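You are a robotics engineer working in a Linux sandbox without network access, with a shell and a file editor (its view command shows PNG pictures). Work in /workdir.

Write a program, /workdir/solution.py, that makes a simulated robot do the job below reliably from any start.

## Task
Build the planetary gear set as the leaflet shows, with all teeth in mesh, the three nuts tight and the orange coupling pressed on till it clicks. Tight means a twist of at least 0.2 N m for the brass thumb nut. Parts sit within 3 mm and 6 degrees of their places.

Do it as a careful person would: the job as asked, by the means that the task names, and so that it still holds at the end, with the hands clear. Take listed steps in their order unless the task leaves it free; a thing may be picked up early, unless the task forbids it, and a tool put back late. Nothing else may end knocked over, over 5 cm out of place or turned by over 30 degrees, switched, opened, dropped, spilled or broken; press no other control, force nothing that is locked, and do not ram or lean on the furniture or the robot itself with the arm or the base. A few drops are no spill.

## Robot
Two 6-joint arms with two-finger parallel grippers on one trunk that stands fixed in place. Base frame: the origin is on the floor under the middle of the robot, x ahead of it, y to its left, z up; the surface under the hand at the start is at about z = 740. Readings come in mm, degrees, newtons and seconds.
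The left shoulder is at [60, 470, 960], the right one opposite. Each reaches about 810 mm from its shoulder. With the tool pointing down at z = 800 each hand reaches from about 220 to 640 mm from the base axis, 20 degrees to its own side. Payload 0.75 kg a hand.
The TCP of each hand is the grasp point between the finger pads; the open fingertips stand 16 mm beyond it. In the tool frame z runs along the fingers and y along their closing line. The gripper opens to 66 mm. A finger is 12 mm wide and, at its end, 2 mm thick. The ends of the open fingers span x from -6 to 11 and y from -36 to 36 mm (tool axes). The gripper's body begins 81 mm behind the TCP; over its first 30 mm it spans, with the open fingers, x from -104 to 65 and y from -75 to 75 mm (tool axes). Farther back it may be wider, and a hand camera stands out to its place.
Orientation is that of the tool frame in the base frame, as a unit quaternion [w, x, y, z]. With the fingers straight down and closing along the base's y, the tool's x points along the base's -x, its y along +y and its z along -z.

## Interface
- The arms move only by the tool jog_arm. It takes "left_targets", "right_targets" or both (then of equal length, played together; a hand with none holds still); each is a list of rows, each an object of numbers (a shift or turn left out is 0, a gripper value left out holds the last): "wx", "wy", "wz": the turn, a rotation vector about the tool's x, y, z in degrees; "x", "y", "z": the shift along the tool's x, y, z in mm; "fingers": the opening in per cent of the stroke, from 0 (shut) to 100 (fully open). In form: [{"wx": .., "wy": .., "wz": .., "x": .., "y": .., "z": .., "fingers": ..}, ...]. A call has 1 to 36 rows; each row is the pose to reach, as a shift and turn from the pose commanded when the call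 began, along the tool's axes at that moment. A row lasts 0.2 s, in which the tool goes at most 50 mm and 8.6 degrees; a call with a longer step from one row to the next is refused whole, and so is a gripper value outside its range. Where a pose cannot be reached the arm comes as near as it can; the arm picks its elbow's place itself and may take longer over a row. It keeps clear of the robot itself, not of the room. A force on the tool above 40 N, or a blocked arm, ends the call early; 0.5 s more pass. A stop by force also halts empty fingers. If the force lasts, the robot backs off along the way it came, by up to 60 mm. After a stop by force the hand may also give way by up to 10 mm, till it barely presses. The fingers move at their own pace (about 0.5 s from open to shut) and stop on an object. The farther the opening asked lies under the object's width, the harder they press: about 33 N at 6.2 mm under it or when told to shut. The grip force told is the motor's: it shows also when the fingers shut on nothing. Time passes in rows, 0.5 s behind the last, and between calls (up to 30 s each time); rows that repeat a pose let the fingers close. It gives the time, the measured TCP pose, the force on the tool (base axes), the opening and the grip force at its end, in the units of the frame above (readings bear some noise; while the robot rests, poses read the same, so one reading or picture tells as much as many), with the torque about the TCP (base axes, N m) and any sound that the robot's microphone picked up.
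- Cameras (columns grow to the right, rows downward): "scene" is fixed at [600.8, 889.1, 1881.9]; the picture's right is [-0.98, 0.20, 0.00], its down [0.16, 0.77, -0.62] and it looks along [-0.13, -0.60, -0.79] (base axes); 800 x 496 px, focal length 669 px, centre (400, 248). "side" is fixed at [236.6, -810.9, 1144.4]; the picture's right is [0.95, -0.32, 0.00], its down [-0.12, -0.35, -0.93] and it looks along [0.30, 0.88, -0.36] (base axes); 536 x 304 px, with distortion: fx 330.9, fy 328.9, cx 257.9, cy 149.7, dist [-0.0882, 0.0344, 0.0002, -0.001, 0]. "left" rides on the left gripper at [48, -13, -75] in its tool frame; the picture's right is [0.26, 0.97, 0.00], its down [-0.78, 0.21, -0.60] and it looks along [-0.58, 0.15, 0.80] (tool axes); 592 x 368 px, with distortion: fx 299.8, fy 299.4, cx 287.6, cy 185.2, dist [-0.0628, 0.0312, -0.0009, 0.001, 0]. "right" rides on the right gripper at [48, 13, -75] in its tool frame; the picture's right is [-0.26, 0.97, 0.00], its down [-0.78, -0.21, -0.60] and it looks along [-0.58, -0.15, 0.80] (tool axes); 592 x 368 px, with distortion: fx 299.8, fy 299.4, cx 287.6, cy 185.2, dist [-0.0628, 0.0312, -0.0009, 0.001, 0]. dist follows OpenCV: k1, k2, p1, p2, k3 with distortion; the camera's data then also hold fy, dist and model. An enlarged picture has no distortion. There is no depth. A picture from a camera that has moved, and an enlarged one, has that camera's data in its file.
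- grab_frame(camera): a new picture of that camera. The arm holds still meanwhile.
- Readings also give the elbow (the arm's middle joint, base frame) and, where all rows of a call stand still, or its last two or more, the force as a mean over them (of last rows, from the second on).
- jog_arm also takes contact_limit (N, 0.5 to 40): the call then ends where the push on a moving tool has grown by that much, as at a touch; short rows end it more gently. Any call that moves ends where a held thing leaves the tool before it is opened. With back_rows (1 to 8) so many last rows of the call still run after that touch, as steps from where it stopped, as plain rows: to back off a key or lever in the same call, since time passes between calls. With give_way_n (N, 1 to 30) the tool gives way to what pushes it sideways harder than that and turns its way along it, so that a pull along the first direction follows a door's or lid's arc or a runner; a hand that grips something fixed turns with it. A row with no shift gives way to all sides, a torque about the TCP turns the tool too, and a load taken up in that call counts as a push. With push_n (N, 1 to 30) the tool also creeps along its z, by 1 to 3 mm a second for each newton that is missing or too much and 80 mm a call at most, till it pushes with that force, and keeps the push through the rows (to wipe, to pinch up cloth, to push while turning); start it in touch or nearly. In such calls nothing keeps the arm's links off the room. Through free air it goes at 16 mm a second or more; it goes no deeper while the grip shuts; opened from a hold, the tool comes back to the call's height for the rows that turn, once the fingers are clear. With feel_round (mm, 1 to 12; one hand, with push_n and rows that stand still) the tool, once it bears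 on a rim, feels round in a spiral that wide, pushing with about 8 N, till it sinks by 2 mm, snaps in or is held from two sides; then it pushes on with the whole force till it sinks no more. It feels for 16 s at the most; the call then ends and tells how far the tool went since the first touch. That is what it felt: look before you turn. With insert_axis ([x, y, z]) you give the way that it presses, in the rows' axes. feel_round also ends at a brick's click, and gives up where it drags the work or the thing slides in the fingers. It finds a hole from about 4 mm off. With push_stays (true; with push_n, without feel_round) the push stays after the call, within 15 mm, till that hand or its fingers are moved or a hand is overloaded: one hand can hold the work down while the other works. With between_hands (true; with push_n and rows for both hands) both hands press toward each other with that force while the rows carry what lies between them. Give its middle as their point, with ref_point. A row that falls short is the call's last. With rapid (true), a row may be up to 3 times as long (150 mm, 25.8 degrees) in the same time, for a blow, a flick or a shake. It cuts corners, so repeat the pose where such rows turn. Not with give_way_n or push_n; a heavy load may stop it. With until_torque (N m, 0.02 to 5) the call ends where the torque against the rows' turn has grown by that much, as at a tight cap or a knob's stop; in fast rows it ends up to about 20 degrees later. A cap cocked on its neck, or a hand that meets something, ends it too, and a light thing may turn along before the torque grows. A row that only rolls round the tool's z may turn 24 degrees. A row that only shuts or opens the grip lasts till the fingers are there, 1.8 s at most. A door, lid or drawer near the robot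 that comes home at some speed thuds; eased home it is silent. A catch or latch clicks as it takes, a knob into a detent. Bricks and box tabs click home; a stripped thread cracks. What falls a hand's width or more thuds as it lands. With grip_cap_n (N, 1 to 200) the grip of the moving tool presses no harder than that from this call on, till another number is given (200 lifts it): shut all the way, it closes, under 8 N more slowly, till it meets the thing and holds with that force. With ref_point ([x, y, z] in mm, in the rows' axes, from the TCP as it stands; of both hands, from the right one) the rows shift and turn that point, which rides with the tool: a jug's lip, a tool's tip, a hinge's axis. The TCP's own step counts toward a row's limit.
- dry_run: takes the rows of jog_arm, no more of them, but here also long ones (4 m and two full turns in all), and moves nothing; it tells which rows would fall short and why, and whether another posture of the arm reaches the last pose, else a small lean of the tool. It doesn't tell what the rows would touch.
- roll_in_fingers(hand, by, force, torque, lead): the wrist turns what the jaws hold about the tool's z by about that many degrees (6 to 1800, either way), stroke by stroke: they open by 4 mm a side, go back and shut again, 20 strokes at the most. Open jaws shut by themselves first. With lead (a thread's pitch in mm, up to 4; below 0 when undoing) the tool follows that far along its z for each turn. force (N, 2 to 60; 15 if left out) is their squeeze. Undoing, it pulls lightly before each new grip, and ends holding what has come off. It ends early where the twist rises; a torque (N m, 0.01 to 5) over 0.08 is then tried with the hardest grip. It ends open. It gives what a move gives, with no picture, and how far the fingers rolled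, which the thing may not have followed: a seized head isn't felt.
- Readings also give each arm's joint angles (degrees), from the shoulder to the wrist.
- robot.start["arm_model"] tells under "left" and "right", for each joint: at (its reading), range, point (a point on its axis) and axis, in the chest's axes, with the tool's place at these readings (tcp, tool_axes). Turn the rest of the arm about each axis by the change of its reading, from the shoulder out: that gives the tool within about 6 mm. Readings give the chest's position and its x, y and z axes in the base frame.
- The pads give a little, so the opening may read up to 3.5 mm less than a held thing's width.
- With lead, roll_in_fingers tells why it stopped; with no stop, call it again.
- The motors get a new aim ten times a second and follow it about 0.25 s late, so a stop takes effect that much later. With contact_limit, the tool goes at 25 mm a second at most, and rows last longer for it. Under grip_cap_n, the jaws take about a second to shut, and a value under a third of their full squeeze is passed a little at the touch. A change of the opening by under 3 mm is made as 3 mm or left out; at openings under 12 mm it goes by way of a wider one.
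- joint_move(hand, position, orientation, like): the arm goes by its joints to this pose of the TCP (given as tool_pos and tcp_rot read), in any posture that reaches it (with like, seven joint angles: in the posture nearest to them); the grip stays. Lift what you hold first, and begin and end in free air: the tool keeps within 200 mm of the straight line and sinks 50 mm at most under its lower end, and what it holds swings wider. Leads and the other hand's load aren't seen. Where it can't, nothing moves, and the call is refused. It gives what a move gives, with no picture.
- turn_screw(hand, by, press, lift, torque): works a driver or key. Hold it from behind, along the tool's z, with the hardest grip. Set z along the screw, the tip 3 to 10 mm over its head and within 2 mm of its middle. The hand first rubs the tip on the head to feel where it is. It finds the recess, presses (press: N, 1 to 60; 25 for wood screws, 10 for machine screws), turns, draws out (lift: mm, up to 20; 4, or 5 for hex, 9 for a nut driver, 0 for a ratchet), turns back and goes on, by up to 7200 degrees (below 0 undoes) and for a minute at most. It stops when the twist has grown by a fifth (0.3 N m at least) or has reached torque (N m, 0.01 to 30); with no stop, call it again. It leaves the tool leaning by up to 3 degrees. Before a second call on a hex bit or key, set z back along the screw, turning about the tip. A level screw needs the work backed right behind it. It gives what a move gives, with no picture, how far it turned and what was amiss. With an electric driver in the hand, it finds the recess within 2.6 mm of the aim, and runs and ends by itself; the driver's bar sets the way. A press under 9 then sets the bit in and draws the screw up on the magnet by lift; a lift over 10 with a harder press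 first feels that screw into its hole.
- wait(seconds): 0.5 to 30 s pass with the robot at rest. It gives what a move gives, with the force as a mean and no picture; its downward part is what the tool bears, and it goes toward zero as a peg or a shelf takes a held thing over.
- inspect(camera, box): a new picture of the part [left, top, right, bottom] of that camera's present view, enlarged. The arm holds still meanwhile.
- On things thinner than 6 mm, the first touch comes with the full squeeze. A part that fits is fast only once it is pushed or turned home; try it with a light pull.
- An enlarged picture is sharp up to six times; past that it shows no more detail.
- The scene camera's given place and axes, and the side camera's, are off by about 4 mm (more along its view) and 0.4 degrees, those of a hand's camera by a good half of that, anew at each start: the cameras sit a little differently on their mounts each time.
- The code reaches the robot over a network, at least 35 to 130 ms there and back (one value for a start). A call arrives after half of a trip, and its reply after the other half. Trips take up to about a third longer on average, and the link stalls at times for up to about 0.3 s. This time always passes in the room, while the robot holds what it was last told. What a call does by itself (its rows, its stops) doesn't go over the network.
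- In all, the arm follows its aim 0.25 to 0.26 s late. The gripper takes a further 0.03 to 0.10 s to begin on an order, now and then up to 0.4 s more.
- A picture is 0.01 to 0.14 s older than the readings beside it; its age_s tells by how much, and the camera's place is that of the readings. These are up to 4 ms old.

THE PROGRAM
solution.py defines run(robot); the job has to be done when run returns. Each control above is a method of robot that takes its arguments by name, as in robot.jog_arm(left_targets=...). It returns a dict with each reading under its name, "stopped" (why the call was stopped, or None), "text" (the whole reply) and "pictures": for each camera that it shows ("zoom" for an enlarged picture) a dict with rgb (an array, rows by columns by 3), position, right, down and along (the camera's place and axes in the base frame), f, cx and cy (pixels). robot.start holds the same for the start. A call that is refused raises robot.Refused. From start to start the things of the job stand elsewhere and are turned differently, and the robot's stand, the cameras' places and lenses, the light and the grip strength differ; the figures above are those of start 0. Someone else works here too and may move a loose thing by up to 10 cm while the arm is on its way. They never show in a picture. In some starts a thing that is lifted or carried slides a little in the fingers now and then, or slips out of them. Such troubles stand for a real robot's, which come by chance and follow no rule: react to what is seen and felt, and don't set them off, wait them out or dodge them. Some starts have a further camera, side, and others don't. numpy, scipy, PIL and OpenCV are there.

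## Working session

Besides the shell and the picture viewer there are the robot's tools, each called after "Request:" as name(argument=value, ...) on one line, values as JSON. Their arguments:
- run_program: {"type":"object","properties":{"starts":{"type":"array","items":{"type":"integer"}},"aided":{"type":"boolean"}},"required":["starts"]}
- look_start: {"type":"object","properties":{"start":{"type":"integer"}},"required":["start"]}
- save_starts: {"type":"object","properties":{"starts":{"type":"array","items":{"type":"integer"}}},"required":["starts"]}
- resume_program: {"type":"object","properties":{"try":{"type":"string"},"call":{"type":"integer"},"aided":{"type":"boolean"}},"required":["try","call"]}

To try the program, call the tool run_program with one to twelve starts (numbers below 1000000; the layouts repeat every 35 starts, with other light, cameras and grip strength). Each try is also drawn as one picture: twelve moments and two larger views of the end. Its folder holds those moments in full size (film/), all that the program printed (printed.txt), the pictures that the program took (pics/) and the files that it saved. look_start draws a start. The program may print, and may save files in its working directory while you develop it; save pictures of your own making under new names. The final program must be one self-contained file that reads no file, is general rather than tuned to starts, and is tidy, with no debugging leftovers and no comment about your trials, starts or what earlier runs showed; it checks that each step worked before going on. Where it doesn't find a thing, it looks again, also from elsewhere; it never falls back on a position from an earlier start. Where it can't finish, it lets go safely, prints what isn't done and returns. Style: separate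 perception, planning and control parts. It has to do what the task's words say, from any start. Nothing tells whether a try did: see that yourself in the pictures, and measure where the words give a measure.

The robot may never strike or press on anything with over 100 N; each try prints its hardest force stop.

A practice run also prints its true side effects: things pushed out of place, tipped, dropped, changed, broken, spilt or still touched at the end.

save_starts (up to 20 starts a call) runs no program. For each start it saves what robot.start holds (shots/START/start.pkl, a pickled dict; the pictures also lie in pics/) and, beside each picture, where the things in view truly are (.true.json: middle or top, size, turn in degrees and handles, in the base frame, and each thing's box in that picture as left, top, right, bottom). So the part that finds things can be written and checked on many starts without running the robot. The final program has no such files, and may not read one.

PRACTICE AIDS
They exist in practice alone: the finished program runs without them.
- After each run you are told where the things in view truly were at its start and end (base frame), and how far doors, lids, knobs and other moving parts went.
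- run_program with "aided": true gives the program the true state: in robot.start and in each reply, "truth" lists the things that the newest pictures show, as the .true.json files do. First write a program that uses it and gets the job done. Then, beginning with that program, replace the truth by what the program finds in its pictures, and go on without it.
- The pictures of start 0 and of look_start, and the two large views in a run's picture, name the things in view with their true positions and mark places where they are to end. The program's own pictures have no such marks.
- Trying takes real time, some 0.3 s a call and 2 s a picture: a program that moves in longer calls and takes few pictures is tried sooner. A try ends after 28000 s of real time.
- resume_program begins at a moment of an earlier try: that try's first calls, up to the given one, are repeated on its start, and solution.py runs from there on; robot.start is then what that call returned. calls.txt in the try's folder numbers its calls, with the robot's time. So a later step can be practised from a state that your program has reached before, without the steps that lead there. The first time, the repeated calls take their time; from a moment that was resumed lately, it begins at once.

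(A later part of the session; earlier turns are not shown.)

```bash
cd /workdir; cat src/h_bench.py
```

```text
class Bench:
    """What is known about the things on the table, and how pictures keep it up to date."""

    TURNING = (CARRIER, PIN, BUSH, PLANET, CARRIER_TOP)

    def __init__(self, models):
        self.calibration = Calibration(models)
        self.housing, self.things, self.table = None, [], TableMap()
        self.lost = []                              # the parts that went missing, each where it was last known
        self.fallen = set()                         # the kinds of which a part went missing, and so may have toppled
        self.stuck = []                             # the parts for which no way off their place is known

    def place_housing(self, roughly):
        """Takes note of a new place of the housing."""
        self.calibration.housing_moved(roughly)
        if not self.housing:
            self.housing = Thing(HOUSING, self.calibration.housing)
            self.housing.mounted = True
            self.things.append(self.housing)
        self.move_group(self.assembly(), self.housing, self.calibration.housing)

    def learn(self, picture, fit):
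        """Takes a measurement of the housing into the calibration."""
        self.calibration.add(picture.model, picture.joints, inverse(picture.camera) @ fit.pose, fit.information)
        self.move_group(self.mounted(), self.housing, self.calibration.housing)

    def drift_of(self, fit):
        """How far a fit of the housing puts its wall from where it was taken to be."""
        x, y, *_, yaw = pose_twist(inverse(self.calibration.housing) @ fit.pose)
        return math.hypot(x, y) + abs(yaw)

    def lose(self, thing):
        self.things.remove(thing)
        self.lost.append(thing)
        self.fallen.add(thing.kind)

    def set_mounted(self, thing):
        thing.mounted = True
        if len(self.mounted(thing.kind)) == thing.kind.count:
            self.things = [other for other in self.things if other.mounted or other.kind is not thing.kind]

    def in_housing(self, thing):
        return thing.position[2] > TABLE + 20 and np.linalg.norm((thing.position - self.housing.position)[:2]) < 80

    def add(self, new, beside=()):
        """Takes in a thing that was found. It replaces what was thought to stand there, but not what is beside it."""
        def gives_way(thing):
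            if PARTS_BLOCK in (thing.kind, new.kind):
                return thing.kind is new.kind
            twin = thing.kind is new.kind and np.linalg.norm(thing.position - new.position) < 24
            return not thing.mounted and thing not in beside and (twin or min(map(thing.gap_to, new.crown[::3])) < 2.5)

        replaced = list(filter(gives_way, self.things))
        if new.kind in self.missing() or all(thing.kind is new.kind for thing in replaced):
            self.things = [thing for thing in self.things if thing not in replaced] + [new]

    def imagine(self, things):
        """This bench with other things on it, for planning."""
        bench = copy.copy(self)
        bench.things = things
        return bench

    def loose(self, kind=None):
        kinds, toppled = [kind] if kind else LEAFLET, self.toppled()
        return [thing for thing in self.things if not thing.mounted and thing.kind in kinds and thing not in toppled]

    def toppled(self):
        return [thing for thing in self.things if thing.toppled and not self.in_housing(thing)]

    def missing(self):
        return [kind for kind in LEAFLET + [PARTS_BLOCK]
                if sum(thing.kind is kind for thing in self.things) < kind.count]

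    def movable(self):
        return [thing for thing in self.loose() if thing not in self.stuck]

    def holes(self):
        """The floor and the radius of each hole in the parts block."""
        return [(apply(thing.pose, floor), radius) for thing in self.things if thing.kind is PARTS_BLOCK
                for floor, radius in BLOCK_HOLES.items()]

    def floor_under(self, point):
        return max([TABLE] + [floor[2] for floor, radius in self.holes()
                              if np.linalg.norm((point - floor)[:2]) < radius + 2])

    def mounted(self, *kinds):
        return [thing for thing in self.things if thing.mounted and (not kinds or thing.kind in kinds)]

    def assembly(self):
        """The housing with all that lies in it, mounted or not."""
        return [thing for thing in self.things if thing.mounted or self.in_housing(thing)]

    def obstacles(self, *but):
        return np.vstack([thing.crown for thing in self.things if thing not in but] + [np.zeros((0, 3))])

    def hiders(self, *but, near=None):
        return [(thing.kind.shape, thing.pose) for thing in self.things if thing not in but
                and (near is None or np.linalg.norm(thing.position[:2] - near[:2]) < 80 + thing.kind.radius)]

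    def meshing_yaw(self, kind):
        """The turn at which a gear's teeth mesh as the carrier stands; the ring has a tooth in line with each stud."""
        housing = yaw_of(self.housing.pose)
        return housing + (4 if kind is SUN else -2) * (yaw_of(self.mounted(CARRIER)[0].pose) - housing)

    def slots(self, kind):
        """The free places in the housing for this kind of part."""
        if kind is PIN:
            carrier = self.mounted(CARRIER)[0]
            spots = [(apply(carrier.pose, [*hole, 22]), carrier) for hole in PIN_HOLES]
        elif kind in (BUSH, PLANET):
            spots = [(apply(pin.pose, [0, 0, pin.kind.height]), pin)
                     for pin in self.mounted(PIN if kind is BUSH else BUSH)]
        elif kind is NUT:
            spots = [(apply(self.housing.pose, [*stud, 101]), self.housing) for stud in STUDS]
        else:
            base = {SUN: CARRIER, CARRIER_TOP: CARRIER, SMALL_BEARING: SUN, COUPLING: SUN}.get(kind, HOUSING)
            spots = [(apply(thing.pose, [0, 0, thing.kind.height]), thing) for thing in self.mounted(base)]
        yaw = self.meshing_yaw(kind) if kind.teeth else yaw_of(spots[0][1].pose) + (60 if kind is CARRIER else 0)
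        return [upright([x, y, self.housing.position[2] + kind.seat], yaw) for (x, y, _), _ in spots
                if all(math.hypot(x - other.position[0], y - other.position[1]) > 12 for other in self.mounted(kind))]

    def slot_near(self, kind, goal):
        """The free place that is nearest to a goal, turned as nearly like the goal as the part allows."""
        slot = min(self.slots(kind), key=lambda slot: np.linalg.norm((slot - goal)[:3, 3]))
        yaw = yaw_of(goal) + (wrap(yaw_of(slot) - yaw_of(goal), kind.pitch) if kind.pitch else 0)
        return pose(aligning(UP, self.housing.pose[:3, 2]) @ about_z(yaw), slot[:3, 3])

    def move_group(self, group, lead, placed):
        change = twist_pose(pose_twist(placed @ inverse(lead.pose)))
        for thing in group:
            thing.pose = change @ thing.pose

    def shape_of(self, group, lead):
        """The shape of several things together, in the frame of one of them."""
        shape = Shape()
        for thing in group:
            relative = inverse(lead.pose) @ thing.pose
            shape.include(thing.kind.shape, upright(relative[:3, 3], yaw_of(relative)))
        return shape

    def assembly_shape(self):
        return self.shape_of(self.assembly(), self.housing) if self.housing else HOUSING.shape

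    def fit_group(self, picture, group, lead, start, spread):
        hiders = self.hiders(*group, near=lead.position)
        return picture.refine(self.shape_of(group, lead), start, looseness(spread), hiders,
                              reaches=(2.5, 1.5, 0.8, 0.5, 0.3))

    def see_assembly(self, picture, learn=False):
        """Sets the housing, with all that is in it, to where this picture shows it; then finds the carrier's turn."""
        fixed = [thing for thing in self.mounted() if thing.kind not in self.TURNING]
        self.move_group(self.mounted(), self.housing, self.calibration.housing)
        fit = self.fit_group(picture, fixed, self.housing, self.housing.pose, (1, 1, 0.7, 0.15, 0.15, 0.4))
        if learn and fit.score > 0.5 and fit.count > 120:
            if self.drift_of(fit) > 0.9:
                self.place_housing(fit.pose)
            self.learn(picture, fit)
        if fit.score > 0.3:
            self.move_group(self.mounted(), self.housing, fit.pose)
        if self.mounted(CARRIER) and not self.mounted(COVER):
            self.see_carrier(picture)
        return fit

    def see_carrier(self, picture):
        """Fits the carrier with what rides on it. It turns at a touch, so other turns are tried if need be."""
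        def fit_at(angle):
            centred = self.housing.pose @ upright([0, 0, CARRIER.seat], yaw + angle)
            return self.fit_group(picture, group, carrier, centred, (0.2, 0.2, 0.3, 0.3, 0.3, 3))

        group, carrier = self.mounted(*self.TURNING), self.mounted(CARRIER)[0]
        yaw = yaw_of(inverse(self.housing.pose) @ carrier.pose)
        fit = fit_at(0)
        if fit.score < 0.55:
            other = max(map(fit_at, range(-27, 28, 6)), key=merit_of)
            if other.count > 60 and other.score > max(0.5, fit.score + 0.12):
                fit = other
        if fit.score > 0.3:
            self.move_group(group, carrier, fit.pose)
        return fit

    def see_tipping(self, picture):
        """The carrier's fit if it has been tipped so that its bearing rides on the rim of the seat; else None."""
        def settle(start):
            loose = looseness((4, 4, 4, 5, 5, 5))
            return picture.refine(shape, start, loose, hiders, reaches=(3, 2.5, 1.8, 1.2, 0.8, 0.5, 0.3, 0.3))

        group, carrier, level = self.mounted(*self.TURNING), self.mounted(CARRIER)[0], self.see_carrier(picture)
        if level.score > 0.55:
            return None
        shape, hiders = self.shape_of(group, carrier), self.hiders(*group, near=carrier.position)
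        guesses = [carrier.pose @ pose(turn(polar(tilt, angle)) @ about_z(yaw), UP * tilt / 3)
                   for tilt in (5, 10, 15, 20) for angle in range(0, 360, 20) for yaw in (-8, -4, 0, 4, 8)]
        fit = max(map(settle, picture.slide(shape, guesses, 8, hiders, keep=8)), key=merit_of, default=level)
        return fit if fit.score > max(0.55, level.score + 0.1) and tilt_of(fit.pose) > 3.5 else None

    def see_mounted(self, picture, thing, expected):
        """Fits a part near its place in the housing; it may still stand too high, or ride on one side."""
        kind, hiders = thing.kind, self.hiders(thing, near=expected[:3, 3])
        starts = [thing.pose] + [shifted(expected, UP * height) for height in np.arange(0, kind.catches[0] + 5, 2.0)]
        if kind is CARRIER_TOP:
            starts += [expected @ pose(turn(polar(8.5, angle + 30)), 3.7 * UP) for angle in range(0, 360, 60)]
        fits = [picture.refine(kind.shape, start, looseness((0.7, 0.7, 2, 2, 2, 5)), hiders) for start in starts]
        return picture.turn_to_teeth(kind, max(fits, key=merit_of), hiders)

    def fit_standing(self, picture, kind, guess, reach, turns, but=None):
        """Fits a thing that stands within reach of the guess: on the table, or askew on something else."""
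        hiders, grain = self.hiders(but, near=guess[:3, 3]), 2.0 if kind.period else 1.0
        guesses = [guess @ pose(about_z(angle)) for angle in turns]
        fits = []
        for start in picture.slide(kind.shape, guesses, reach, hiders, keep=4, grain=grain):
            flat = upright([*start[:2, 3], self.floor_under(start[:3, 3])], yaw_of(start))
            loose = looseness((5, 5, 0.5, 0.15, 0.15, 5))
            fits.append(picture.refine(kind.shape, start, loose, hiders, flat, (2, 1.2, 0.8, 0.5, 0.3, 0.3)))
            on_block = any(thing.kind is PARTS_BLOCK and thing.gap_to(start[:3, 3]) < kind.radius
                           for thing in self.things)
            if kind in LEAFLET and (on_block or kind in FLAT and guess[2, 3] > TABLE + 2):
                loose = looseness((5, 5, 3, 6, 6, 5) if kind.radius > 25 else (5, 5, 3, 0.5, 0.5, 5))
                fit = picture.refine(kind.shape, start, loose, hiders, flat, (4, 3, 2, 1.5, 1.2, 0.8, 0.5, 0.3, 0.3))
                fits.append(fit._replace(score=fit.score - 0.03))
        return max(fits, key=merit_of, default=no_fit(guess))

    def fit_toppled(self, picture, kind, rests, spot, reach, turns, but=None):
        """Fits a part that lies on the table in one of these ways, within reach of a spot."""
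        if kind in (PIN, SUN):
            return picture.match_steel(kind, rests[0], spot, reach, turns,
                                       [thing for thing in self.things if thing is not but])
        hiders, fits = self.hiders(but, near=spot), [no_fit(upright(spot))]
        for rest in rests:
            guesses = [kind.resting(about_z(angle) @ rest, spot) for angle in turns]
            for start in picture.slide(kind.whole_shape, guesses, reach, hiders, keep=4, grain=1.5):
                loose = looseness((5, 5, 0.5, 1, 1, 8), start, upright(start[:3, 3]))
                fits.append(picture.refine(kind.whole_shape, start, loose, hiders,
                                           reaches=(2.5, 1.8, 1.2, 0.8, 0.5, 0.3, 0.3)))
        return max(fits, key=merit_of)

    def see_loose(self, picture, thing):
        """Fits a part near the place where it was last seen."""
        if self.in_housing(thing):
            self.see_assembly(picture)
            return self.see_mounted(picture, thing, self.slot_near(thing.kind, thing.pose))
        if thing.toppled:
            rests, middle = [thing.pose[:3, :3]], thing.bounds.mean(0)
            return self.fit_toppled(picture, thing.kind, rests, middle, 14, (-12, -6, 0, 6, 12), thing)
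        turns = (-6, -3, 0, 3, 6) if thing.kind.period else (0,)
        return self.fit_standing(picture, thing.kind, thing.pose, 14, turns, thing)

    def see_held(self, picture, thing, hold):
        """Fits the part in the fingers; hold is its pose in the tool's frame as last known."""
        pinch = picture.tool @ pose(position=Gripper.PINCH)
        hiders = self.hiders(thing, near=(picture.tool @ hold)[:3, 3])
        slips = [(0, 0, 0), (0, 0, 6), (0, 0, -6), (-3, 0, 0), (3, 0, 0), (0, 0, 12), (0, 0, -12),
                 *itertools.product((-3, 3), (0,), (8, -8))]
        if thing.kind is RING:
            slips += itertools.product((0,), (6, -6, 12, -12), (0, 8, -8))
        fits = []
        for slide, droop, tip in slips:
            expected = pinch @ twist_pose([0, 0, slide, droop, tip, 0]) @ inverse(pinch) @ picture.tool @ hold
            fits.append(picture.refine(thing.shape, expected, looseness((1.5, 1, 1.5, 1.5, 2.5, 2), expected, pinch),
                                       hiders, reaches=(2.5, 1.8, 1.2, 0.8, 0.5, 0.3, 0.3)))
            if fits[-1].score > 0.65:
                break
        return picture.turn_to_teeth(thing.kind, max(fits, key=merit_of), hiders)
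```

```bash
cd /workdir; cat src/k_hand.py
```

```text
class Mishap(Exception):
    """A step did not go as planned."""


class Hand(Arm):
    """What an arm does with the things on the bench: look at them, take them, carry them and set them down."""

    def __init__(self, robot, model, bench):
        super().__init__(robot, model)
        self.bench, self.partner, self.parked = bench, None, False
        self.held, self.hold, self.idle_sag = None, None, self.extra_sag

    def empty(self):
        """Takes note that the part is no longer in the fingers; gives that part."""
        thing, self.held = self.held, None
        most = 0.2 * thing.kind.weight              # of the joints' sag that its weight can have caused
        self.extra_sag = self.extra_sag - np.clip(self.extra_sag - self.idle_sag, -most, most)
        thing.pose = self.tool @ self.hold
        return thing

    def stopped(self, reason):
        """Passes on why a call was stopped, unless the part has left the fingers."""
        if self.held and self.width < self.held.kind.grip[0] - 5.5:
            thing = self.empty()
            if not self.bench.in_housing(thing):
                self.bench.lose(thing)
            raise Mishap(f'the {thing.kind.name} slipped out of the fingers')
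        return reason

    def rise(self, height, step=8.0, **options):
        goal = within_reach(self.model, shifted(self.tool, UP * height), self.held.kind.weight if self.held else 0.0)
        return self.stopped(self.follow(between(self.tool, goal, step), free=False, **options))

    def ease(self):
        """Takes the push off whatever the hand bears on."""
        self.follow([self.tool] * 2, free=False)

    def go(self, goal, opening=None):
        for _ in range(3):
            self.anchor()
            path = route(self.model, self.tool, goal, self.bench, self.held, self.hold)
            stopped = self.stopped(self.follow(path, opening=opening))
            if not stopped or stopped == 'out of reach' and np.linalg.norm((self.tool - goal)[:3, 3]) < 25:
                return
            self.rise(20)
        raise Mishap(f'the {self.side} arm was stopped on its way')

    def park(self):
        if not self.parked:
            heading = -10 * np.sign(SHOULDERS[self.side][1])
            self.go(pose(leaning(heading), SHOULDERS[self.side] + polar(270, heading, 20)), STROKE)
            self.parked = True

    def travel(self, goal, opening=None):
        self.partner.park()
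        self.parked = False
        self.go(goal, opening)

    def view(self, point, distance, *manner):
        """Brings the camera to look at a point; tells whether the arm can."""
        tool = viewpoint(self.model, point, distance, *manner)
        if tool is not None:
            self.travel(tool, STROKE)
        return tool is not None

    def scan(self):
        """Takes a wide picture, and a closer one of each patch in it that no known thing accounts for."""
        bench, wide, tried, found = self.bench, self.look(), [], []

        def worth_a_look(patch):
            return (likely_kinds(patch, bench.missing()) and not bench.table.was_dismissed(patch)
                    and all(np.linalg.norm(patch.spot - old.spot) > 6 or patch.area < 0.7 * old.area for old in tried))

        while patch := next(filter(worth_a_look, strange_patches(wide, bench.things)), None):
            tried.append(patch)
            close = self.look(ball(patch.spot, patch.radius + 22), 0.0)
            if thing := identify(bench, wide, close, patch, likely_kinds(patch, bench.missing())):
                bench.add(thing, found)
                found.append(thing)
            else:
                bench.table.dismissed.append(patch)
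        bench.table.note(wide, bench.things)

    def hover(self, thing, grasp):
        """Goes over a thing with open fingers; gives a picture of it."""
        rise = max(45.0, 25 + min(thing.kind.height, 71) - thing.kind.grip[1])
        obstacles = np.vstack([self.bench.obstacles(), self.bench.table.clutter])
        self.travel(hover_pose(self.model, grasp_pose(thing.kind, thing.pose, *grasp[1:]), rise, obstacles), STROKE)
        return self.look(np.vstack([thing.bounds, ball(thing.position, 30)]), 0.15)

    def close_on(self, thing, grasp):
        """Comes down round a thing from over it and grips it."""
        kind, tool = thing.kind, grasp_pose(thing.kind, thing.pose, *grasp[1:])
        opening = min(STROKE, kind.grip[0] + 12)
        over = shifted(tool, UP * max(13 + min(kind.height, 71) - kind.grip[1], self.tool[2, 3] - tool[2, 3] - 25))
        stopped = self.follow(between(self.tool, within_reach(self.model, over), 8), opening=opening)
        stopped = stopped or self.glide(tool, 8)
        for least in (1.6, 2.5, 3.0):
            if not stopped and least < np.linalg.norm((self.tool - tool)[:3, 3]) < 8:
                stopped = self.follow([tool] * 2)
        if not stopped and np.linalg.norm((self.tool - tool)[:3, 3]) < 4:
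            self.hold, self.idle_sag = inverse(self.tool) @ thing.pose, self.extra_sag
            self.grip(0)
            if -4.2 < self.width - kind.grip[0] < (9 if thing.toppled else 2.8):
                if not grasp.side:
                    self.hold[1, 3] -= apply(self.hold, [0, 0, kind.grip[1]])[1]
                return
            self.grip(opening)
        self.rise(45)
        raise Mishap(f'the fingers missed the {kind.name}')

    def measure_loose(self, picture, thing):
        """Makes sure that a part still stands where it did."""
        fit = self.bench.see_loose(picture, thing)
        if fit.score < (0.4 if thing.toppled else 0.5):
            self.bench.lose(thing)
            raise Mishap(f'the {thing.kind.name} is not where it was')
        thing.pose = fit.pose

    def find_again(self, thing, grasp):
        self.measure_loose(self.hover(thing, grasp), thing)

    def take(self, thing, grasp):
        self.find_again(thing, grasp)
        self.close_on(thing, grasp)
        self.held = thing
        self.stopped(self.glide(within_reach(self.model, shifted(self.tool, UP * 35), thing.kind.weight), 8))
        self.see_held()

    def see_held(self):
        """Measures how the part sits in the fingers."""
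        self.held.pose = self.tool @ self.hold
        picture = self.look(self.held.bounds, 0.15)
        fit = self.bench.see_held(picture, self.held, self.hold)
        if fit.score > 0.35:
            self.hold = inverse(picture.tool) @ fit.pose
        self.held.pose = picture.tool @ self.hold

    def over(self, goal, height):
        """The tool's pose that holds the part at this height over its goal."""
        return shifted(goal, UP * height) @ inverse(self.hold)

    def offset(self, goal):
        """The twist from the goal to the part in the fingers."""
        return pose_twist(inverse(goal) @ self.tool @ self.hold)

    def height(self, goal):
        """How far the highest side of the part in the fingers stands over its goal."""
        offset = self.offset(goal)
        return offset[2] + self.held.kind.radius * math.radians(max(0.0, np.linalg.norm(offset[3:5]) - 1.5))

    def sink(self, goal, height, step=2.0):
        return self.stopped(self.follow(between(self.tool, self.over(goal, height), step, 1.0), free=False))

    def let_go(self, spare):
        """Opens the fingers a little and draws them off the part that they held."""
        thing = self.empty()
        self.ease()
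        self.grip(thing.kind.grip[0] + spare)
        self.rise(min(thing.kind.height, 71) - thing.kind.grip[1] + 25, 5.0)
        self.anchor()

    def set_down(self, goal):
        def gap():
            return (self.tool @ self.hold - goal)[2, 3]

        thing, toppled = self.held, self.held.toppled
        self.travel(self.over(goal, 25))
        self.see_held()
        self.sink(goal, 6, 5.0)
        self.sink(goal, -3)
        if gap() > 2.5:
            self.sink(goal, -6)
        if gap() > 4:
            self.bench.table.keep_off(goal[:3, 3])
            raise Mishap(f'the {thing.kind.name} does not come down on the table')
        self.let_go(10)
        settling = aligning(thing.pose[:3, 2], goal[:3, 2])
        thing.pose = pose(settling @ thing.pose[:3, :3], [*thing.position[:2], goal[2, 3]])
        if toppled:                                 # it settles by itself, and has to be looked for
            self.bench.lose(thing)

    def carry(self, move):
        self.take(move.thing, move.grasp)
        self.set_down(move.goal)

    def pull(self, thing, shift):
        """Draws the thing in the fingers over the table, leaning into its friction bit by bit."""
        start, way, lead = self.tool, unit(shift), np.zeros(6)
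        for _ in range(int(np.linalg.norm(shift) / 6) + 12):
            done = (self.tool - start)[:3, 3] @ way
            left = np.linalg.norm(shift) - done
            if left < 4 or self.width < thing.kind.grip[0] - 5:
                break
            aim = self.model.joints_for(self.model.bent(shifted(start, way * (done + min(left, 14))), 6))
            if self.send(between(self.command, chain(self.side, aim - self.droop(aim)[0] + lead)[0], 7, 2)):
                lead = np.zeros(6)
            else:
                lead = lead + 0.6 * (aim - self.joints)
        self.held = thing
        self.let_go(12)
        thing.pose = upright([*thing.position[:2], TABLE], yaw_of(thing.pose))

    def rake(self, move):
        """Draws the carrier top over the table with the shut fingers pressed into one of its holes."""
        thing, (_, heading, lean, hole) = move.thing, move.grasp
        self.hover(Thing(TOP_HOLE, thing.pose @ pose(position=[*hole, 0])), move.grasp._replace(side=0))
        self.measure_loose(self.look(thing.bounds, 0.15), thing)
        start, end = (grasp_pose(TOP_HOLE, placed, heading, lean)
                      for placed in (thing.pose @ pose(position=[*hole, 0]), move.goal))
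        if not self.follow(between(self.tool, shifted(start, UP * 14), 8), opening=0):
            path = between(self.tool, start, 2) + [start] * 2 + between(start, end, 3)
            self.follow(path, forces=[-UP * np.clip(2.0 * (row - 5), 0, 5) for row in range(len(path))])
        self.rise(40, 5.0)
        self.bench.lose(thing)


class Builder(Hand):
    """A hand that also puts parts into the housing."""

    def see_goal(self, goal):
        """The place for the held part, as a new picture shows it."""
        picture = self.look()
        self.held.pose = picture.tool @ self.hold
        self.bench.see_assembly(picture)
        return self.bench.slot_near(self.held.kind, goal)

    def line_up(self, goal, height):
        """Brings the part straight over its place, no lower than this height; gives that place."""
        sag = self.extra_sag
        for round_ in range(5):
            goal = self.see_goal(goal)
            offset = self.offset(goal)
            if not self.held.kind.pitch:
                goal, offset[5] = goal @ pose(about_z(offset[5])), 0.0
            leeway = 4.0 if round_ == 4 else 0.0
            if np.linalg.norm(offset[:2]) < 0.8 + 0.15 * round_ + leeway and np.abs(offset[3:]).max() < 0.7 + leeway:
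                return goal
            if not leeway:
                aim = self.over(goal, np.clip(offset[2] - 1, height - 1.5, height + 2))
                self.stopped(self.follow(between(self.tool, aim, 1.5, 0.7)))
        self.extra_sag = sag
        raise Mishap(f'the {self.held.kind.name} cannot be lined up')

    def work_in(self, goal, width, force):
        """Presses the part lightly on what it caught on, and circles and twists it till it finds its way."""
        height, twist = self.height(goal), min(5.0, math.degrees(width / self.held.kind.radius))
        path, forces = [], []
        for step in range(17):
            swell = min(1, step / 3, (16 - step) / 3)
            place = upright(polar(width * swell, 45 * step, height), twist * swell * math.sin(1.25 * step))
            path.append(goal @ place @ inverse(self.hold))
            forces.append(-UP * force * min(1, (step + 1) / 2))
        self.stopped(self.follow(path, forces=forces))

    def sinks_to(self, goal, low):
        """Lowers the part toward a height; tells whether it has come near enough.

        At the seat that leaves a little way to drop, since the fingertips may land on the seat's rim.
        """
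        enough = max(low, 0) + 3.5
        self.sink(goal, min(low, self.offset(goal)[2]))
        if self.height(goal) > enough and self.force[2] < 6.5:        # only the joints' friction holds it back
            self.sink(goal, low - 3.5)
        if self.held.kind.period or self.height(goal) > enough - 0.5 or low > 0 and self.force[2] > 9:
            self.see_held()
        return self.height(goal) < enough

    def aim_anew(self, goal, side, twist):
        """Lifts the sun gear off the planets' teeth, and holds it a little aside and turned; gives that aim."""
        gap = yaw_of(self.bench.mounted(CARRIER)[0].pose) + 60 + 120 * side
        aim = shifted(goal @ pose(about_z(twist)), polar(1.0, gap))
        self.sink(goal, SUN.catches[-1] + 3.5)
        self.stopped(self.follow(between(self.tool, self.over(aim, SUN.catches[-1] + 2.5), 0.7, 2.0)))
        return aim

    def get_down(self, goal, low):
        """Lowers the part to a height, past whatever it catches on; gives its goal, which a gear may have turned."""
        hold, aim, workings = self.hold, goal, [(1.5, 4), (3.0, 6), (1.5, 9), (3.0, 9)]
        twists = [4, -4, 8, -8, 0] if self.held.kind is SUN else []
        while not self.sinks_to(aim, low):
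            if not workings or np.linalg.norm(pose_twist(inverse(hold) @ self.hold)[3:]) > 20:
                raise Mishap(f'the {self.held.kind.name} caught on its way in')
            if twists and self.height(goal) < SUN.catches[-1] + 2:
                aim = self.aim_anew(goal, len(twists), twists.pop(0))
            else:
                self.work_in(aim, *workings.pop(0))
        return pose(aim[:3, :3], goal[:3, 3])

    def thread_on(self, goal):
        """Gets a bush over the pin's top. Pressed on, it would wedge there and tip the carrier; so it is aimed anew."""
        top = BUSH.catches[0]
        for _ in range(3):
            self.sink(goal, top - 7)
            if self.height(goal) < top - 4.8:
                break
            self.sink(goal, top + 4)
            self.see_held()
            goal = self.line_up(goal, top + 3)
        return goal

    def lower(self, goal):
        kind = self.held.kind
        if kind is BUSH and self.height(goal) > kind.catches[0] - 2:
            goal = self.thread_on(goal)
        for catch in [catch for catch in kind.catches if catch < self.height(goal) + 2]:
            if self.height(goal) > catch + 12:
                self.stopped(self.glide(self.over(goal, catch + 6), 4, free=False))
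                while self.height(goal) > catch + 10:                   # it binds on what guides it
                    goal = self.get_down(goal, max(self.height(goal) - 9, catch + 5))
                goal = self.line_up(goal, catch + 5)
            goal = self.get_down(goal, max(catch - 7, -3))
        low = math.inf
        while kind not in (NUT, COUPLING) and self.height(goal) > 1.8 and low > -3:
            low = max(self.height(goal) - 12, -3)
            goal = self.get_down(goal, low)
        if kind in (LARGE_BEARING, SMALL_BEARING) and self.height(goal) > 1.8:
            self.work_in(goal, 1.5 + 0.5 * min(len(self.held.failures), 3), 4)
        return goal

    def press_home(self, goal):
        """Pushes the coupling on till it clicks."""
        for force in (8, 14, 20, 26, 32):
            tool = self.over(goal, self.offset(goal)[2])
            self.stopped(self.follow([tool] * 4, forces=[-UP * force * share for share in (0.7, 0.85, 1, 1)]))
            if {'snap', 'click'} & set(self.sounds):
                return
        raise Mishap('the coupling does not click')

    @property
    def wrist_angle(self):
        return solve_joints(self.side, self.command)[5]

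    @property
    def twist(self):
        return self.reply[self.side + '_torque'][2]

    def roll(self, angle, step, opening, **options):
        """Sets the fingers, then turns the hand about its own axis."""
        count = math.ceil(abs(angle) / step)
        rows = [{'fingers': 100 * opening / STROKE}] + [{'wz': angle * (row + 1) / count} for row in range(count)]
        self.note(self.robot.jog_arm(**{self.side + '_targets': rows}, **options))
        self.command = self.command @ pose(about_z(angle))
        if stopped := self.reply['stopped']:
            self.lose_track(stopped=True)
            self.ease()
        if self.width < NUT.grip[0] - 4.5:
            raise Mishap('the fingers slid off the nut')
        return stopped

    def take_new_hold(self, nut, goal):
        """Lets go of the nut, turns back and centres the fingers on it; gives its height over its seat."""
        self.roll(-158 - self.wrist_angle, 23.9, 34)
        self.bench.see_assembly(self.look())
        goal = self.bench.slot_near(NUT, goal)
        fit = self.bench.see_mounted(self.look(apply(goal, ball(UP * 12, 22))), nut, goal)
        offset = pose_twist(inverse(goal) @ fit.pose)
        if fit.score < 0.6 or np.linalg.norm(offset[:2]) > 2.5:
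            raise Mishap('the nut is not on its stud')
        nut.pose = fit.pose
        middle = (goal[:3, 3] + UP * offset[2] + nut.position) / 2 + UP * (NUT.grip[1] + TIP - 0.5)
        for least in (1.8, 2.0, 2.3):
            if np.linalg.norm((self.tool[:3, 3] - middle) * [1, 1, 0.8]) > least:
                self.follow(between(self.tool, pose(aligning(self.tool[:3, 2], -UP) @ self.tool[:3, :3], middle), 1.5))
        return offset[2]

    def run_down(self, nut, goal, height):
        """Spins the nut with a light grip till it is nearly down."""
        heights = []
        while not heights or height > 1.9 and (len(heights) < 4 or heights[-4] - height > 0.6):
            if height > 1.9:
                self.roll(min(158 - self.wrist_angle, (height - 1.3) * 360 / THREAD_PITCH), 23.9, 22.5)
            height = self.take_new_hold(nut, goal)
            heights.append(height)
        if height > 3:
            raise Mishap('the nut does not run down its stud')

    def comes_tight(self):
        """Turns the nut slowly with a firm grip, and in small steps once it resists; tells whether it came tight."""
        while (room := 137 - self.wrist_angle) > 10:
            if self.roll(min(room, 150), 4.5, 0, until_torque=0.13) or self.twist > 0.15:
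                most = 0.0
                for step in range(10):
                    self.roll(2.5, 3, 0)
                    most = max(most, self.twist)
                    slipped = most > max(NUT_TORQUE, self.twist + 0.08)
                    if most > 0.15 and step == 9 or most > NUT_TORQUE + 0.06 or slipped:
                        return most > NUT_TORQUE
                    if step == 3 and most <= 0.15:
                        break
        return False

    def tighten(self, goal):
        """Screws the nut in the fingers down, and draws the hand off it."""
        height, nut = self.height(goal), self.empty()
        try:
            self.ease()
            self.run_down(nut, goal, height)
            for _ in range(6):
                if self.comes_tight():
                    return
                self.take_new_hold(nut, goal)
            raise Mishap('the nut does not come tight')
        finally:
            if self.width > NUT.grip[0] - 4.5:
                self.grip(34)
            self.rise(45, 6)
            self.anchor()
            self.roll(-self.wrist_angle, 23.9, STROKE)

    def measure(self, thing, goal):
        """A close look at a part in the housing; gives its fit and its place."""
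        picture = self.look(apply(goal, thing.kind.bounds), 0.3)
        self.bench.see_assembly(picture)
        goal = self.bench.slot_near(thing.kind, goal)
        return self.bench.see_mounted(picture, thing, goal), goal

    def inspect_mounted(self, thing, goal):
        """Steps back from a part that was let go in the housing, and makes sure that it sits in its place."""
        self.rise(40, 14, opening=STROKE)
        best, slack = None, 2 if thing.kind is COUPLING else min(len(thing.failures), 2)
        for swing in (None, -30, 30):
            if swing:
                self.view(goal[:3, 3], 220, 12, swing)
            self.bench.see_assembly(self.look(self.bench.housing.bounds), learn=True)
            fit, goal = self.measure(thing, self.bench.slot_near(thing.kind, goal))
            if fit.score > (best.score - 0.05 if best else 0.45):
                best, thing.pose, offset = fit, fit.pose, pose_twist(inverse(goal) @ fit.pose)
                in_mesh = not thing.kind.teeth or abs(offset[5]) < 6.5 + 1.5 * slack
                if in_mesh and np.abs(offset[:3]).max() < 1.9 + 0.4 * slack and np.linalg.norm(offset[3:5]) < 3 + slack:
                    seen = goal if thing.kind in (LARGE_BEARING, RING, COVER) else fit.pose     # these have no play
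                    thing.pose = upright([*seen[:2, 3], goal[2, 3]], yaw_of(seen))
                    return self.bench.set_mounted(thing)
        if not best:
            self.bench.lose(thing)
        raise Mishap(f'the {thing.kind.name} does not sit in its place')

    def check_mesh(self):
        """Measures how the planets' teeth stand. One that the ring gear would land on no longer counts as mounted."""
        bench, errors = self.bench, {}
        self.view(bench.housing.position + UP * PLANET.seat, 190)
        bench.see_assembly(self.look(bench.housing.bounds), learn=True)
        for planet in bench.mounted(PLANET):
            fit = bench.see_mounted(self.look(planet.bounds, 0.3), planet, planet.pose)
            planet.pose = upright(planet.position, yaw_of(fit.pose))
            errors[planet] = abs(wrap(yaw_of(fit.pose) - bench.meshing_yaw(PLANET), PLANET.pitch))
        worst = max(errors, key=errors.get)
        worst.mounted = errors[worst] < 0.28 * PLANET.pitch
        return worst.mounted

    def bring(self, move):
        """Takes a part from the table and holds it straight over its place; gives that place."""
        thing, kind, yaw = move.thing, move.thing.kind, yaw_of(move.thing.pose)
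        self.take(thing, move.grasp)
        goal = self.bench.slot_near(kind, move.goal @ pose(about_z(yaw_of(thing.pose) - yaw)))
        if kind.radius > 50:
            self.travel(within_reach(self.model, self.over(goal, kind.catches[0] + 7 + kind.sway), kind.weight))
            self.see_held()
            self.stopped(self.glide(self.over(goal, kind.catches[0] + 7), 5))
        else:
            self.travel(self.over(goal, kind.catches[0] + 7))
        self.see_held()
        return self.line_up(goal, kind.catches[0] + 3)

    def take_again(self, move):
        """Grips a part that sits badly in the housing and lifts it clear of what it caught on; gives its place."""
        thing, kind = move.thing, move.thing.kind
        self.find_again(thing, move.grasp)
        self.close_on(thing, move.grasp)
        self.held = thing
        self.see_held()
        goal = self.bench.slot_near(kind, thing.pose)
        if kind in FLAT and np.linalg.norm(self.offset(goal)[:2]) > 6:
            self.rise(max(10.0, kind.catches[0] + kind.sway - 2 * self.offset(goal)[2] + self.height(goal)), 4)
        height = self.height(goal)
        if kind is NUT and height < 5.5:
            return goal
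        if height > 1.8 or kind is SUN:
            height = min([catch for catch in kind.catches if catch > height - 4], default=height) + 2
        self.sink(goal, height + 2)
        self.see_held()
        return self.line_up(goal, height + 2)

    def reseat(self, move):
        """Takes the tipped carrier by its hub, and works it down again with the bearing under it."""
        carrier = self.bench.mounted(CARRIER)[0]
        carrier.pose = move.thing.pose
        try:
            self.hover(carrier, move.grasp)
            self.close_on(carrier, move.grasp)
            self.held = carrier
            self.see_held()
            self.stopped(self.follow(between(self.tool, self.over(move.goal, 8), 1.0, 1.5)))
            self.see_held()
            self.lower(move.goal)
        finally:
            if self.held:
                self.let_go(6)
            carrier.pose = move.goal

    def runs_on_studs(self, goal):
        """Whether the studs guide the held part: it then binds less when it is let go than when it is pulled."""
        kind, offset = self.held.kind, self.offset(goal)
        return kind in (RING, COVER) and offset[2] < kind.catches[-1] - 3 and np.linalg.norm(offset[:2]) < 4

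    def mount(self, move):
        thing, kind, goal = move.thing, move.thing.kind, move.goal
        self.sounds = []
        try:
            goal = self.lower(self.take_again(move) if self.bench.in_housing(thing) else self.bring(move))
            if kind is COUPLING:
                self.press_home(goal)
        except Mishap:
            if self.held and kind is CARRIER_TOP:             # a sun gear that is a tooth off forces the pins aside
                self.bench.mounted(SUN)[0].mounted = False
            if self.held and not self.runs_on_studs(goal):
                raise
            if not self.held:
                if kind in (NUT, COUPLING) or thing not in self.bench.things or not self.bench.in_housing(thing):
                    raise
                self.grip(kind.grip[0] + 6)
                self.rise(kind.height + 25, 5.0)
        if self.held and kind is NUT:
            self.tighten(goal)
        elif self.held:
            self.let_go(6)
        self.inspect_mounted(thing, goal)
```

View /workdir/v/t.png

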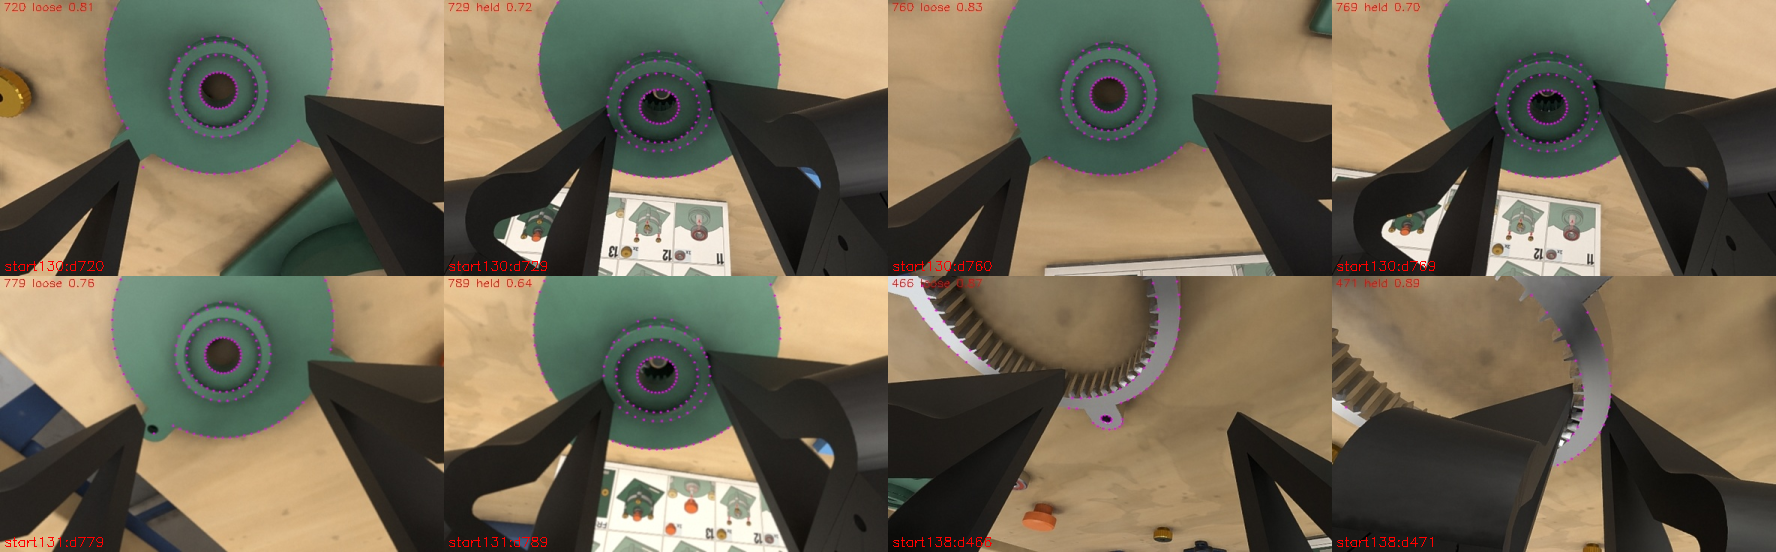

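```bash
cd /workdir; cat src/l_job.py; grep -n "RING\b\|COVER\b" src/d_parts.py
```

```text
# ======================================================================== the job

class Unfinished(Exception):
    """The job cannot go on."""


class Job:
    """The order of the work, and what to do when a step fails."""

    CALIBRATION_VIEWS = [(260, 20, 35, 30, 0), (260, 10, -35, -30, 0), (230, 0, 0, 50, -15),
                         (230, 0, 0, -50, 15), (250, 35, 0, 0, 0)]

    def __init__(self, robot):
        models = [ArmModel(side) for side in ('left', 'right')]
        self.bench = Bench(models)
        self.hands = [Builder(robot, model, self.bench) for model in models]
        self.hands[0].partner, self.hands[1].partner = self.hands[::-1]
        self.builder, self.shaken = None, False

    def sight_housing(self, hand, aims):
        """Searches for the housing round these points; gives a picture of it and its fit."""
        for aim, swing in itertools.product(aims, (0, 25)):
            for _ in range(2):
                if not hand.view(np.array([*aim[:2], TABLE + 20]), 340, 0, swing):
                    break
                picture = hand.look()
                spots = [picture.on_level(picture.pixels(patch.spot), TABLE + 25)
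                         for patch in green_patches(picture)[:3]]
                fits = [fit_housing(picture, self.bench.assembly_shape(), upright([*spot[:2], TABLE]), 55)
                        for spot in spots]
                if not fits:
                    break
                fit = max(fits, key=merit_of)
                if fit.score > 0.62 and fit.count > 200:
                    return picture, fit
                aim = spots[0]
        raise Unfinished('the housing was not found')

    def calibrate(self, hand):
        """Measures the housing from several sides, which tells the errors of the arm and its camera."""
        bench = self.bench
        aims = [(500, 90), (500, -150), (500, 300)]
        picture, fit = self.sight_housing(hand, [bench.housing.position] + aims if bench.housing else aims)
        if not bench.housing:
            bench.place_housing(fit.pose)
        bench.learn(picture, fit)
        for manner in self.CALIBRATION_VIEWS:
            if hand.view(bench.housing.position + UP * 50, *manner):
                picture = hand.look(ball(bench.housing.position + UP * 45, 95), 0.12)
                fit = fit_housing(picture, HOUSING.shape, bench.housing.pose, 35, (-4, 0, 4))
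                if fit.score > 0.55 and fit.count > 150:
                    bench.learn(picture, fit)

    def survey(self, hand, distance, patience, sought=None):
        """Looks over the table on this arm's side, each time from where most of it is still unseen.

        What known things hide is looked at as often as patience tells. It ends when all sought kinds are found.
        """
        table, sign = self.bench.table, np.sign(SHOULDERS[hand.side][1])
        share = TableMap.WORK_AREA & (sign * TableMap.CELLS[..., 1] > -20)
        if hand.width < STROKE - 2:
            hand.park()
        wide = hand.look()
        views = [(view, table.would_search(wide, view @ hand.model.mount) & share)
                 for view in survey_views(hand.model, distance)]
        while sought is None or set(sought) & set(self.bench.missing()):
            wanted = ~table.searched & (table.looks < patience)
            gains = np.array([np.sum(cells & wanted) * TableMap.CELL ** 2 for _, cells in views])
            if gains.max() < (1500 if sought else 7000):
                break
            ways = [np.abs(hand.model.joints_for(view) - hand.joints).max() for view, _ in views]
            hand.travel(views[int(np.argmax(gains / np.add(ways, 150)))][0], STROKE)
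            hand.scan()

    def set_up(self):
        for hand in self.hands:
            hand.park()
        for hand in self.hands:
            self.calibrate(hand)
            self.survey(hand, 380, 1)
        self.bench.table.conclude(self.bench.things)
        for hand in self.hands[::-1]:
            if self.bench.missing():
                self.survey(hand, 330, 2, self.bench.missing())
        for kind in self.bench.missing():
            self.search(kind)
        self.bench.table.conclude(self.bench.things)
        self.builder = choose_builder(self.hands, self.bench)
        return True

    def search_holes(self):
        """Looks whether a pin stands in the parts block; it hardly shows there, as it mirrors the block's colour."""
        bench = self.bench
        for (floor, _), swing in itertools.product(bench.holes()[::-1], (0, 30)):
            hand = min(self.hands, key=lambda hand: reach_of(hand.side, floor))
            if PIN in bench.missing() and hand.view(floor, 260, 0, swing):
                fit = bench.fit_standing(hand.look(ball(floor + UP * 16, 35)), PIN, upright(floor), 10, (0,))
                if fit.score > 0.55 and fit.count > 40 and fit.pose[2, 3] > TABLE + 2:
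                    bench.add(Thing(PIN, fit.pose))

    def search_housing(self, kind):
        """Looks whether a flat part lies on the housing or leans against it."""
        bench, middle = self.bench, self.bench.housing.position + UP * 50
        for swing in (0, 30):
            if kind in bench.missing() and self.builder.view(middle, 300, -6, swing):
                picture = self.builder.look(ball(middle, 170), 0.0)
                fit = fit_leaning(picture, kind, bench.housing, middle, 140, (8, 35, 60, 90))
                if fit.score > 0.6 and fit.count > 0.5 * len(kind.shape.points) and fit.pose[2, 3] > TABLE + 3:
                    bench.add(Thing(kind, fit.pose))

    def search(self, kind):
        """Looks for a part: first round where one was lost, then over the whole table."""
        bench = self.bench
        bench.table.search_anew()
        for thing in [thing for thing in bench.lost if thing.kind is kind]:
            bench.lost.remove(thing)
            for distance, swing in ((330, 0), (300, 40), (300, -40)):
                hand = min(self.hands, key=lambda hand: reach_of(hand.side, thing.position) - 60 * (not hand.parked))
                if kind in bench.missing() and hand.view(np.array([*thing.position[:2], TABLE]), distance, -6, swing):
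                    hand.scan()
        if kind is PIN:
            self.search_holes()
        if kind in FLAT and kind in bench.fallen and self.builder:
            self.search_housing(kind)
        for distance in (380, 270):
            bench.table.search_anew()
            for hand in sorted(self.hands, key=lambda hand: hand.parked):
                if kind in bench.missing():
                    self.survey(hand, distance, 2, [kind])

    def find_housing_again(self, hand):
        bench = self.bench
        for swing in (25, -25):
            hand.view(bench.housing.position + UP * 50, 260, 0, swing)
            picture = hand.look(bench.housing.bounds, 0.15)
            fit = fit_housing(picture, bench.assembly_shape(), bench.housing.pose, 30, range(-30, 31, 4))
            if fit.score < 0.55:
                picture, fit = self.sight_housing(hand, [bench.housing.position])
            if swing > 0:
                bench.place_housing(fit.pose)
            bench.learn(picture, fit)

    def check_housing(self):
        """Makes sure that the housing still stands where it did."""
        bench = self.bench
        self.builder.view(bench.housing.position + UP * 50, 240)
        fit = bench.see_assembly(self.builder.look(bench.housing.bounds))
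        if fit.score < 0.45 or bench.drift_of(fit) > 1.2:
            self.find_housing_again(self.builder)

    def check_carrier(self):
        """Makes sure that the carrier stands level, and sets it so if it does not."""
        bench = self.bench
        for _ in range(3):
            self.builder.view(bench.housing.position + UP * 50, 220)
            picture = self.builder.look(bench.housing.bounds)
            bench.see_assembly(picture)
            fit = bench.see_tipping(picture)
            if not (plan := fit and plan_reseating(self.builder, bench, fit.pose)):
                return
            self.perform(plan)

    def drag(self, plan):
        hand, thing, shift = plan.arm, plan.thing, plan.goal[:3, 3] - plan.thing.position
        if thing is self.bench.housing:
            if self.bench.see_assembly(hand.hover(thing, plan.grasp)).score < 0.4:
                return self.find_housing_again(hand)
        else:
            hand.find_again(thing, plan.grasp)
        hand.close_on(thing, plan.grasp)
        hand.pull(thing, shift)
        if thing is self.bench.housing:
            self.find_housing_again(hand)

    def perform(self, plan):
        try:
            getattr(self if plan.action == 'drag' else plan.arm, plan.action)(plan)
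        except Mishap:
            plan.thing.failures.append((plan.arm.side, plan.grasp.heading))
            self.shaken |= plan.action == 'mount'
            raise

    def bring_housing(self):
        """Takes a step toward having the housing where the builder reaches all of it; tells whether it is there."""
        for self.builder in (self.builder, self.builder.partner):
            if plan := next_step(plan_housing, self.hands, self.builder, self.bench):
                if plan.action:
                    self.perform(plan)
                return not plan.action
        raise Unfinished('the housing cannot be brought within reach')

    def advance(self, kind):
        """Takes a step toward mounting a part of this kind."""
        bench = self.bench
        if self.shaken:
            self.check_housing()
            if bench.mounted(CARRIER) and not bench.mounted(RING):
                self.check_carrier()
            self.shaken = False
        if kind in bench.missing() and not bench.loose(kind):
            self.search(kind)
        if plan := cheapest(plan_righting(self.hands, bench, thing) for thing in bench.toppled()):
            return self.perform(plan)
        if kind in (RING, NUT) and (plan := plan_fetching(self.hands, self.builder, bench)):
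            return self.perform(plan)
        if not bench.loose(kind):
            raise Unfinished(f'no {kind.name} was found standing')
        things = [thing for thing in bench.loose(kind) if bench.in_housing(thing)] or bench.loose(kind)
        plan = next_step(plan_part, self.hands, self.builder, bench, things)
        if not plan:
            raise Unfinished(f'the {kind.name} cannot be taken')
        ring_is_next = kind is RING and plan.action == 'mount' and not bench.in_housing(plan.thing)
        if not ring_is_next or self.builder.check_mesh():
            self.perform(plan)

    def put_down(self):
        """Sets whatever a hand still holds down on the table."""
        for hand in self.hands:
            if thing := hand.held:
                thing.pose = hand.tool @ hand.hold
                clear = self.bench.housing.position[2] + thing.kind.seat + thing.kind.catches[0] + 10
                hand.rise(max(15.0, (clear - thing.position[2]) * self.bench.in_housing(thing)), 4)
                cost, place = resting_place(hand.model, self.bench, thing, hand.hold, np.eye(3))
                if cost == math.inf and thing.toppled:
                    cost, place = resting_place(hand.model, self.bench, thing, hand.hold, thing.pose[:3, :3])
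                if place is None:
                    raise Unfinished(f'there is no room to set the {thing.kind.name} down')
                hand.set_down(place)

    def attempt(self, step, *arguments):
        """Clears up after what went wrong before, then tries a step; gives what the step tells."""
        try:
            self.put_down()
            while self.bench.lost:
                self.search(self.bench.lost[0].kind)
            return step(*arguments)
        except Mishap as mishap:
            print(f'Trying again: {mishap}.')
            return False

    def remaining(self):
        return [kind for kind in LEAFLET if len(self.bench.mounted(kind)) < kind.count]

    def build(self):
        if not self.builder and not any(self.attempt(self.set_up) for _ in range(3)):
            raise Unfinished('the table could not be looked over')
        if len(self.bench.mounted()) == 1 and not any(self.attempt(self.bring_housing) for _ in range(16)):
            raise Unfinished('the housing does not come within reach')
        steps = collections.Counter()
        while self.remaining():
            kind = self.remaining()[0]
            steps[kind] += 1
            if steps[kind] > 14 + 4 * kind.count:
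                raise Unfinished(f'the {kind.name} failed too often')
            self.attempt(self.advance, kind)

    def finish(self):
        """Lets go safely and takes the hands out of the way."""
        for step in [self.put_down] + [hand.park for hand in sorted(self.hands, key=lambda hand: hand.parked)]:
            try:
                step()
            except (Mishap, Unfinished) as trouble:
                print(f'While letting go, {trouble}.')


def run(robot):
    job = Job(robot)
    try:
        job.build()
    except (Unfinished, Mishap, robot.Refused) as trouble:
        print(f'Stopping: {trouble}.')
    job.finish()
    left = [kind.name for kind in job.remaining()]
    print('Not mounted: ' + ', '.join(left) + '.' if left else 'The gear set is built.')
149:LARGE_BEARING = Kind('large bearing', bearing_shape(10, 21, 12, (13.3, 17.8)), (42, 6.5), 30, (5.8,))
154:RING = Kind('ring gear', ring_shape(), (12, 5), 54, (47, 17.5), period=120, weight=5.8)
157:COVER = Kind('housing cover', cover_shape(), (46, 22), 71.5, (40, 29), period=120, weight=3.4, hue=(-0.38, 0.12))
158:SMALL_BEARING = Kind('small bearing', bearing_shape(7.5, 17.5, 11, (10.55, 14.65)), (35, 5.3), 99.2, (28, 17),
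163:LEAFLET = [LARGE_BEARING, CARRIER, PIN, BUSH, PLANET, RING, SUN, CARRIER_TOP, COVER, SMALL_BEARING, NUT, COUPLING]
164:FLAT = [RING, CARRIER_TOP, COVER]                   # after a fall they may lean on other things
```

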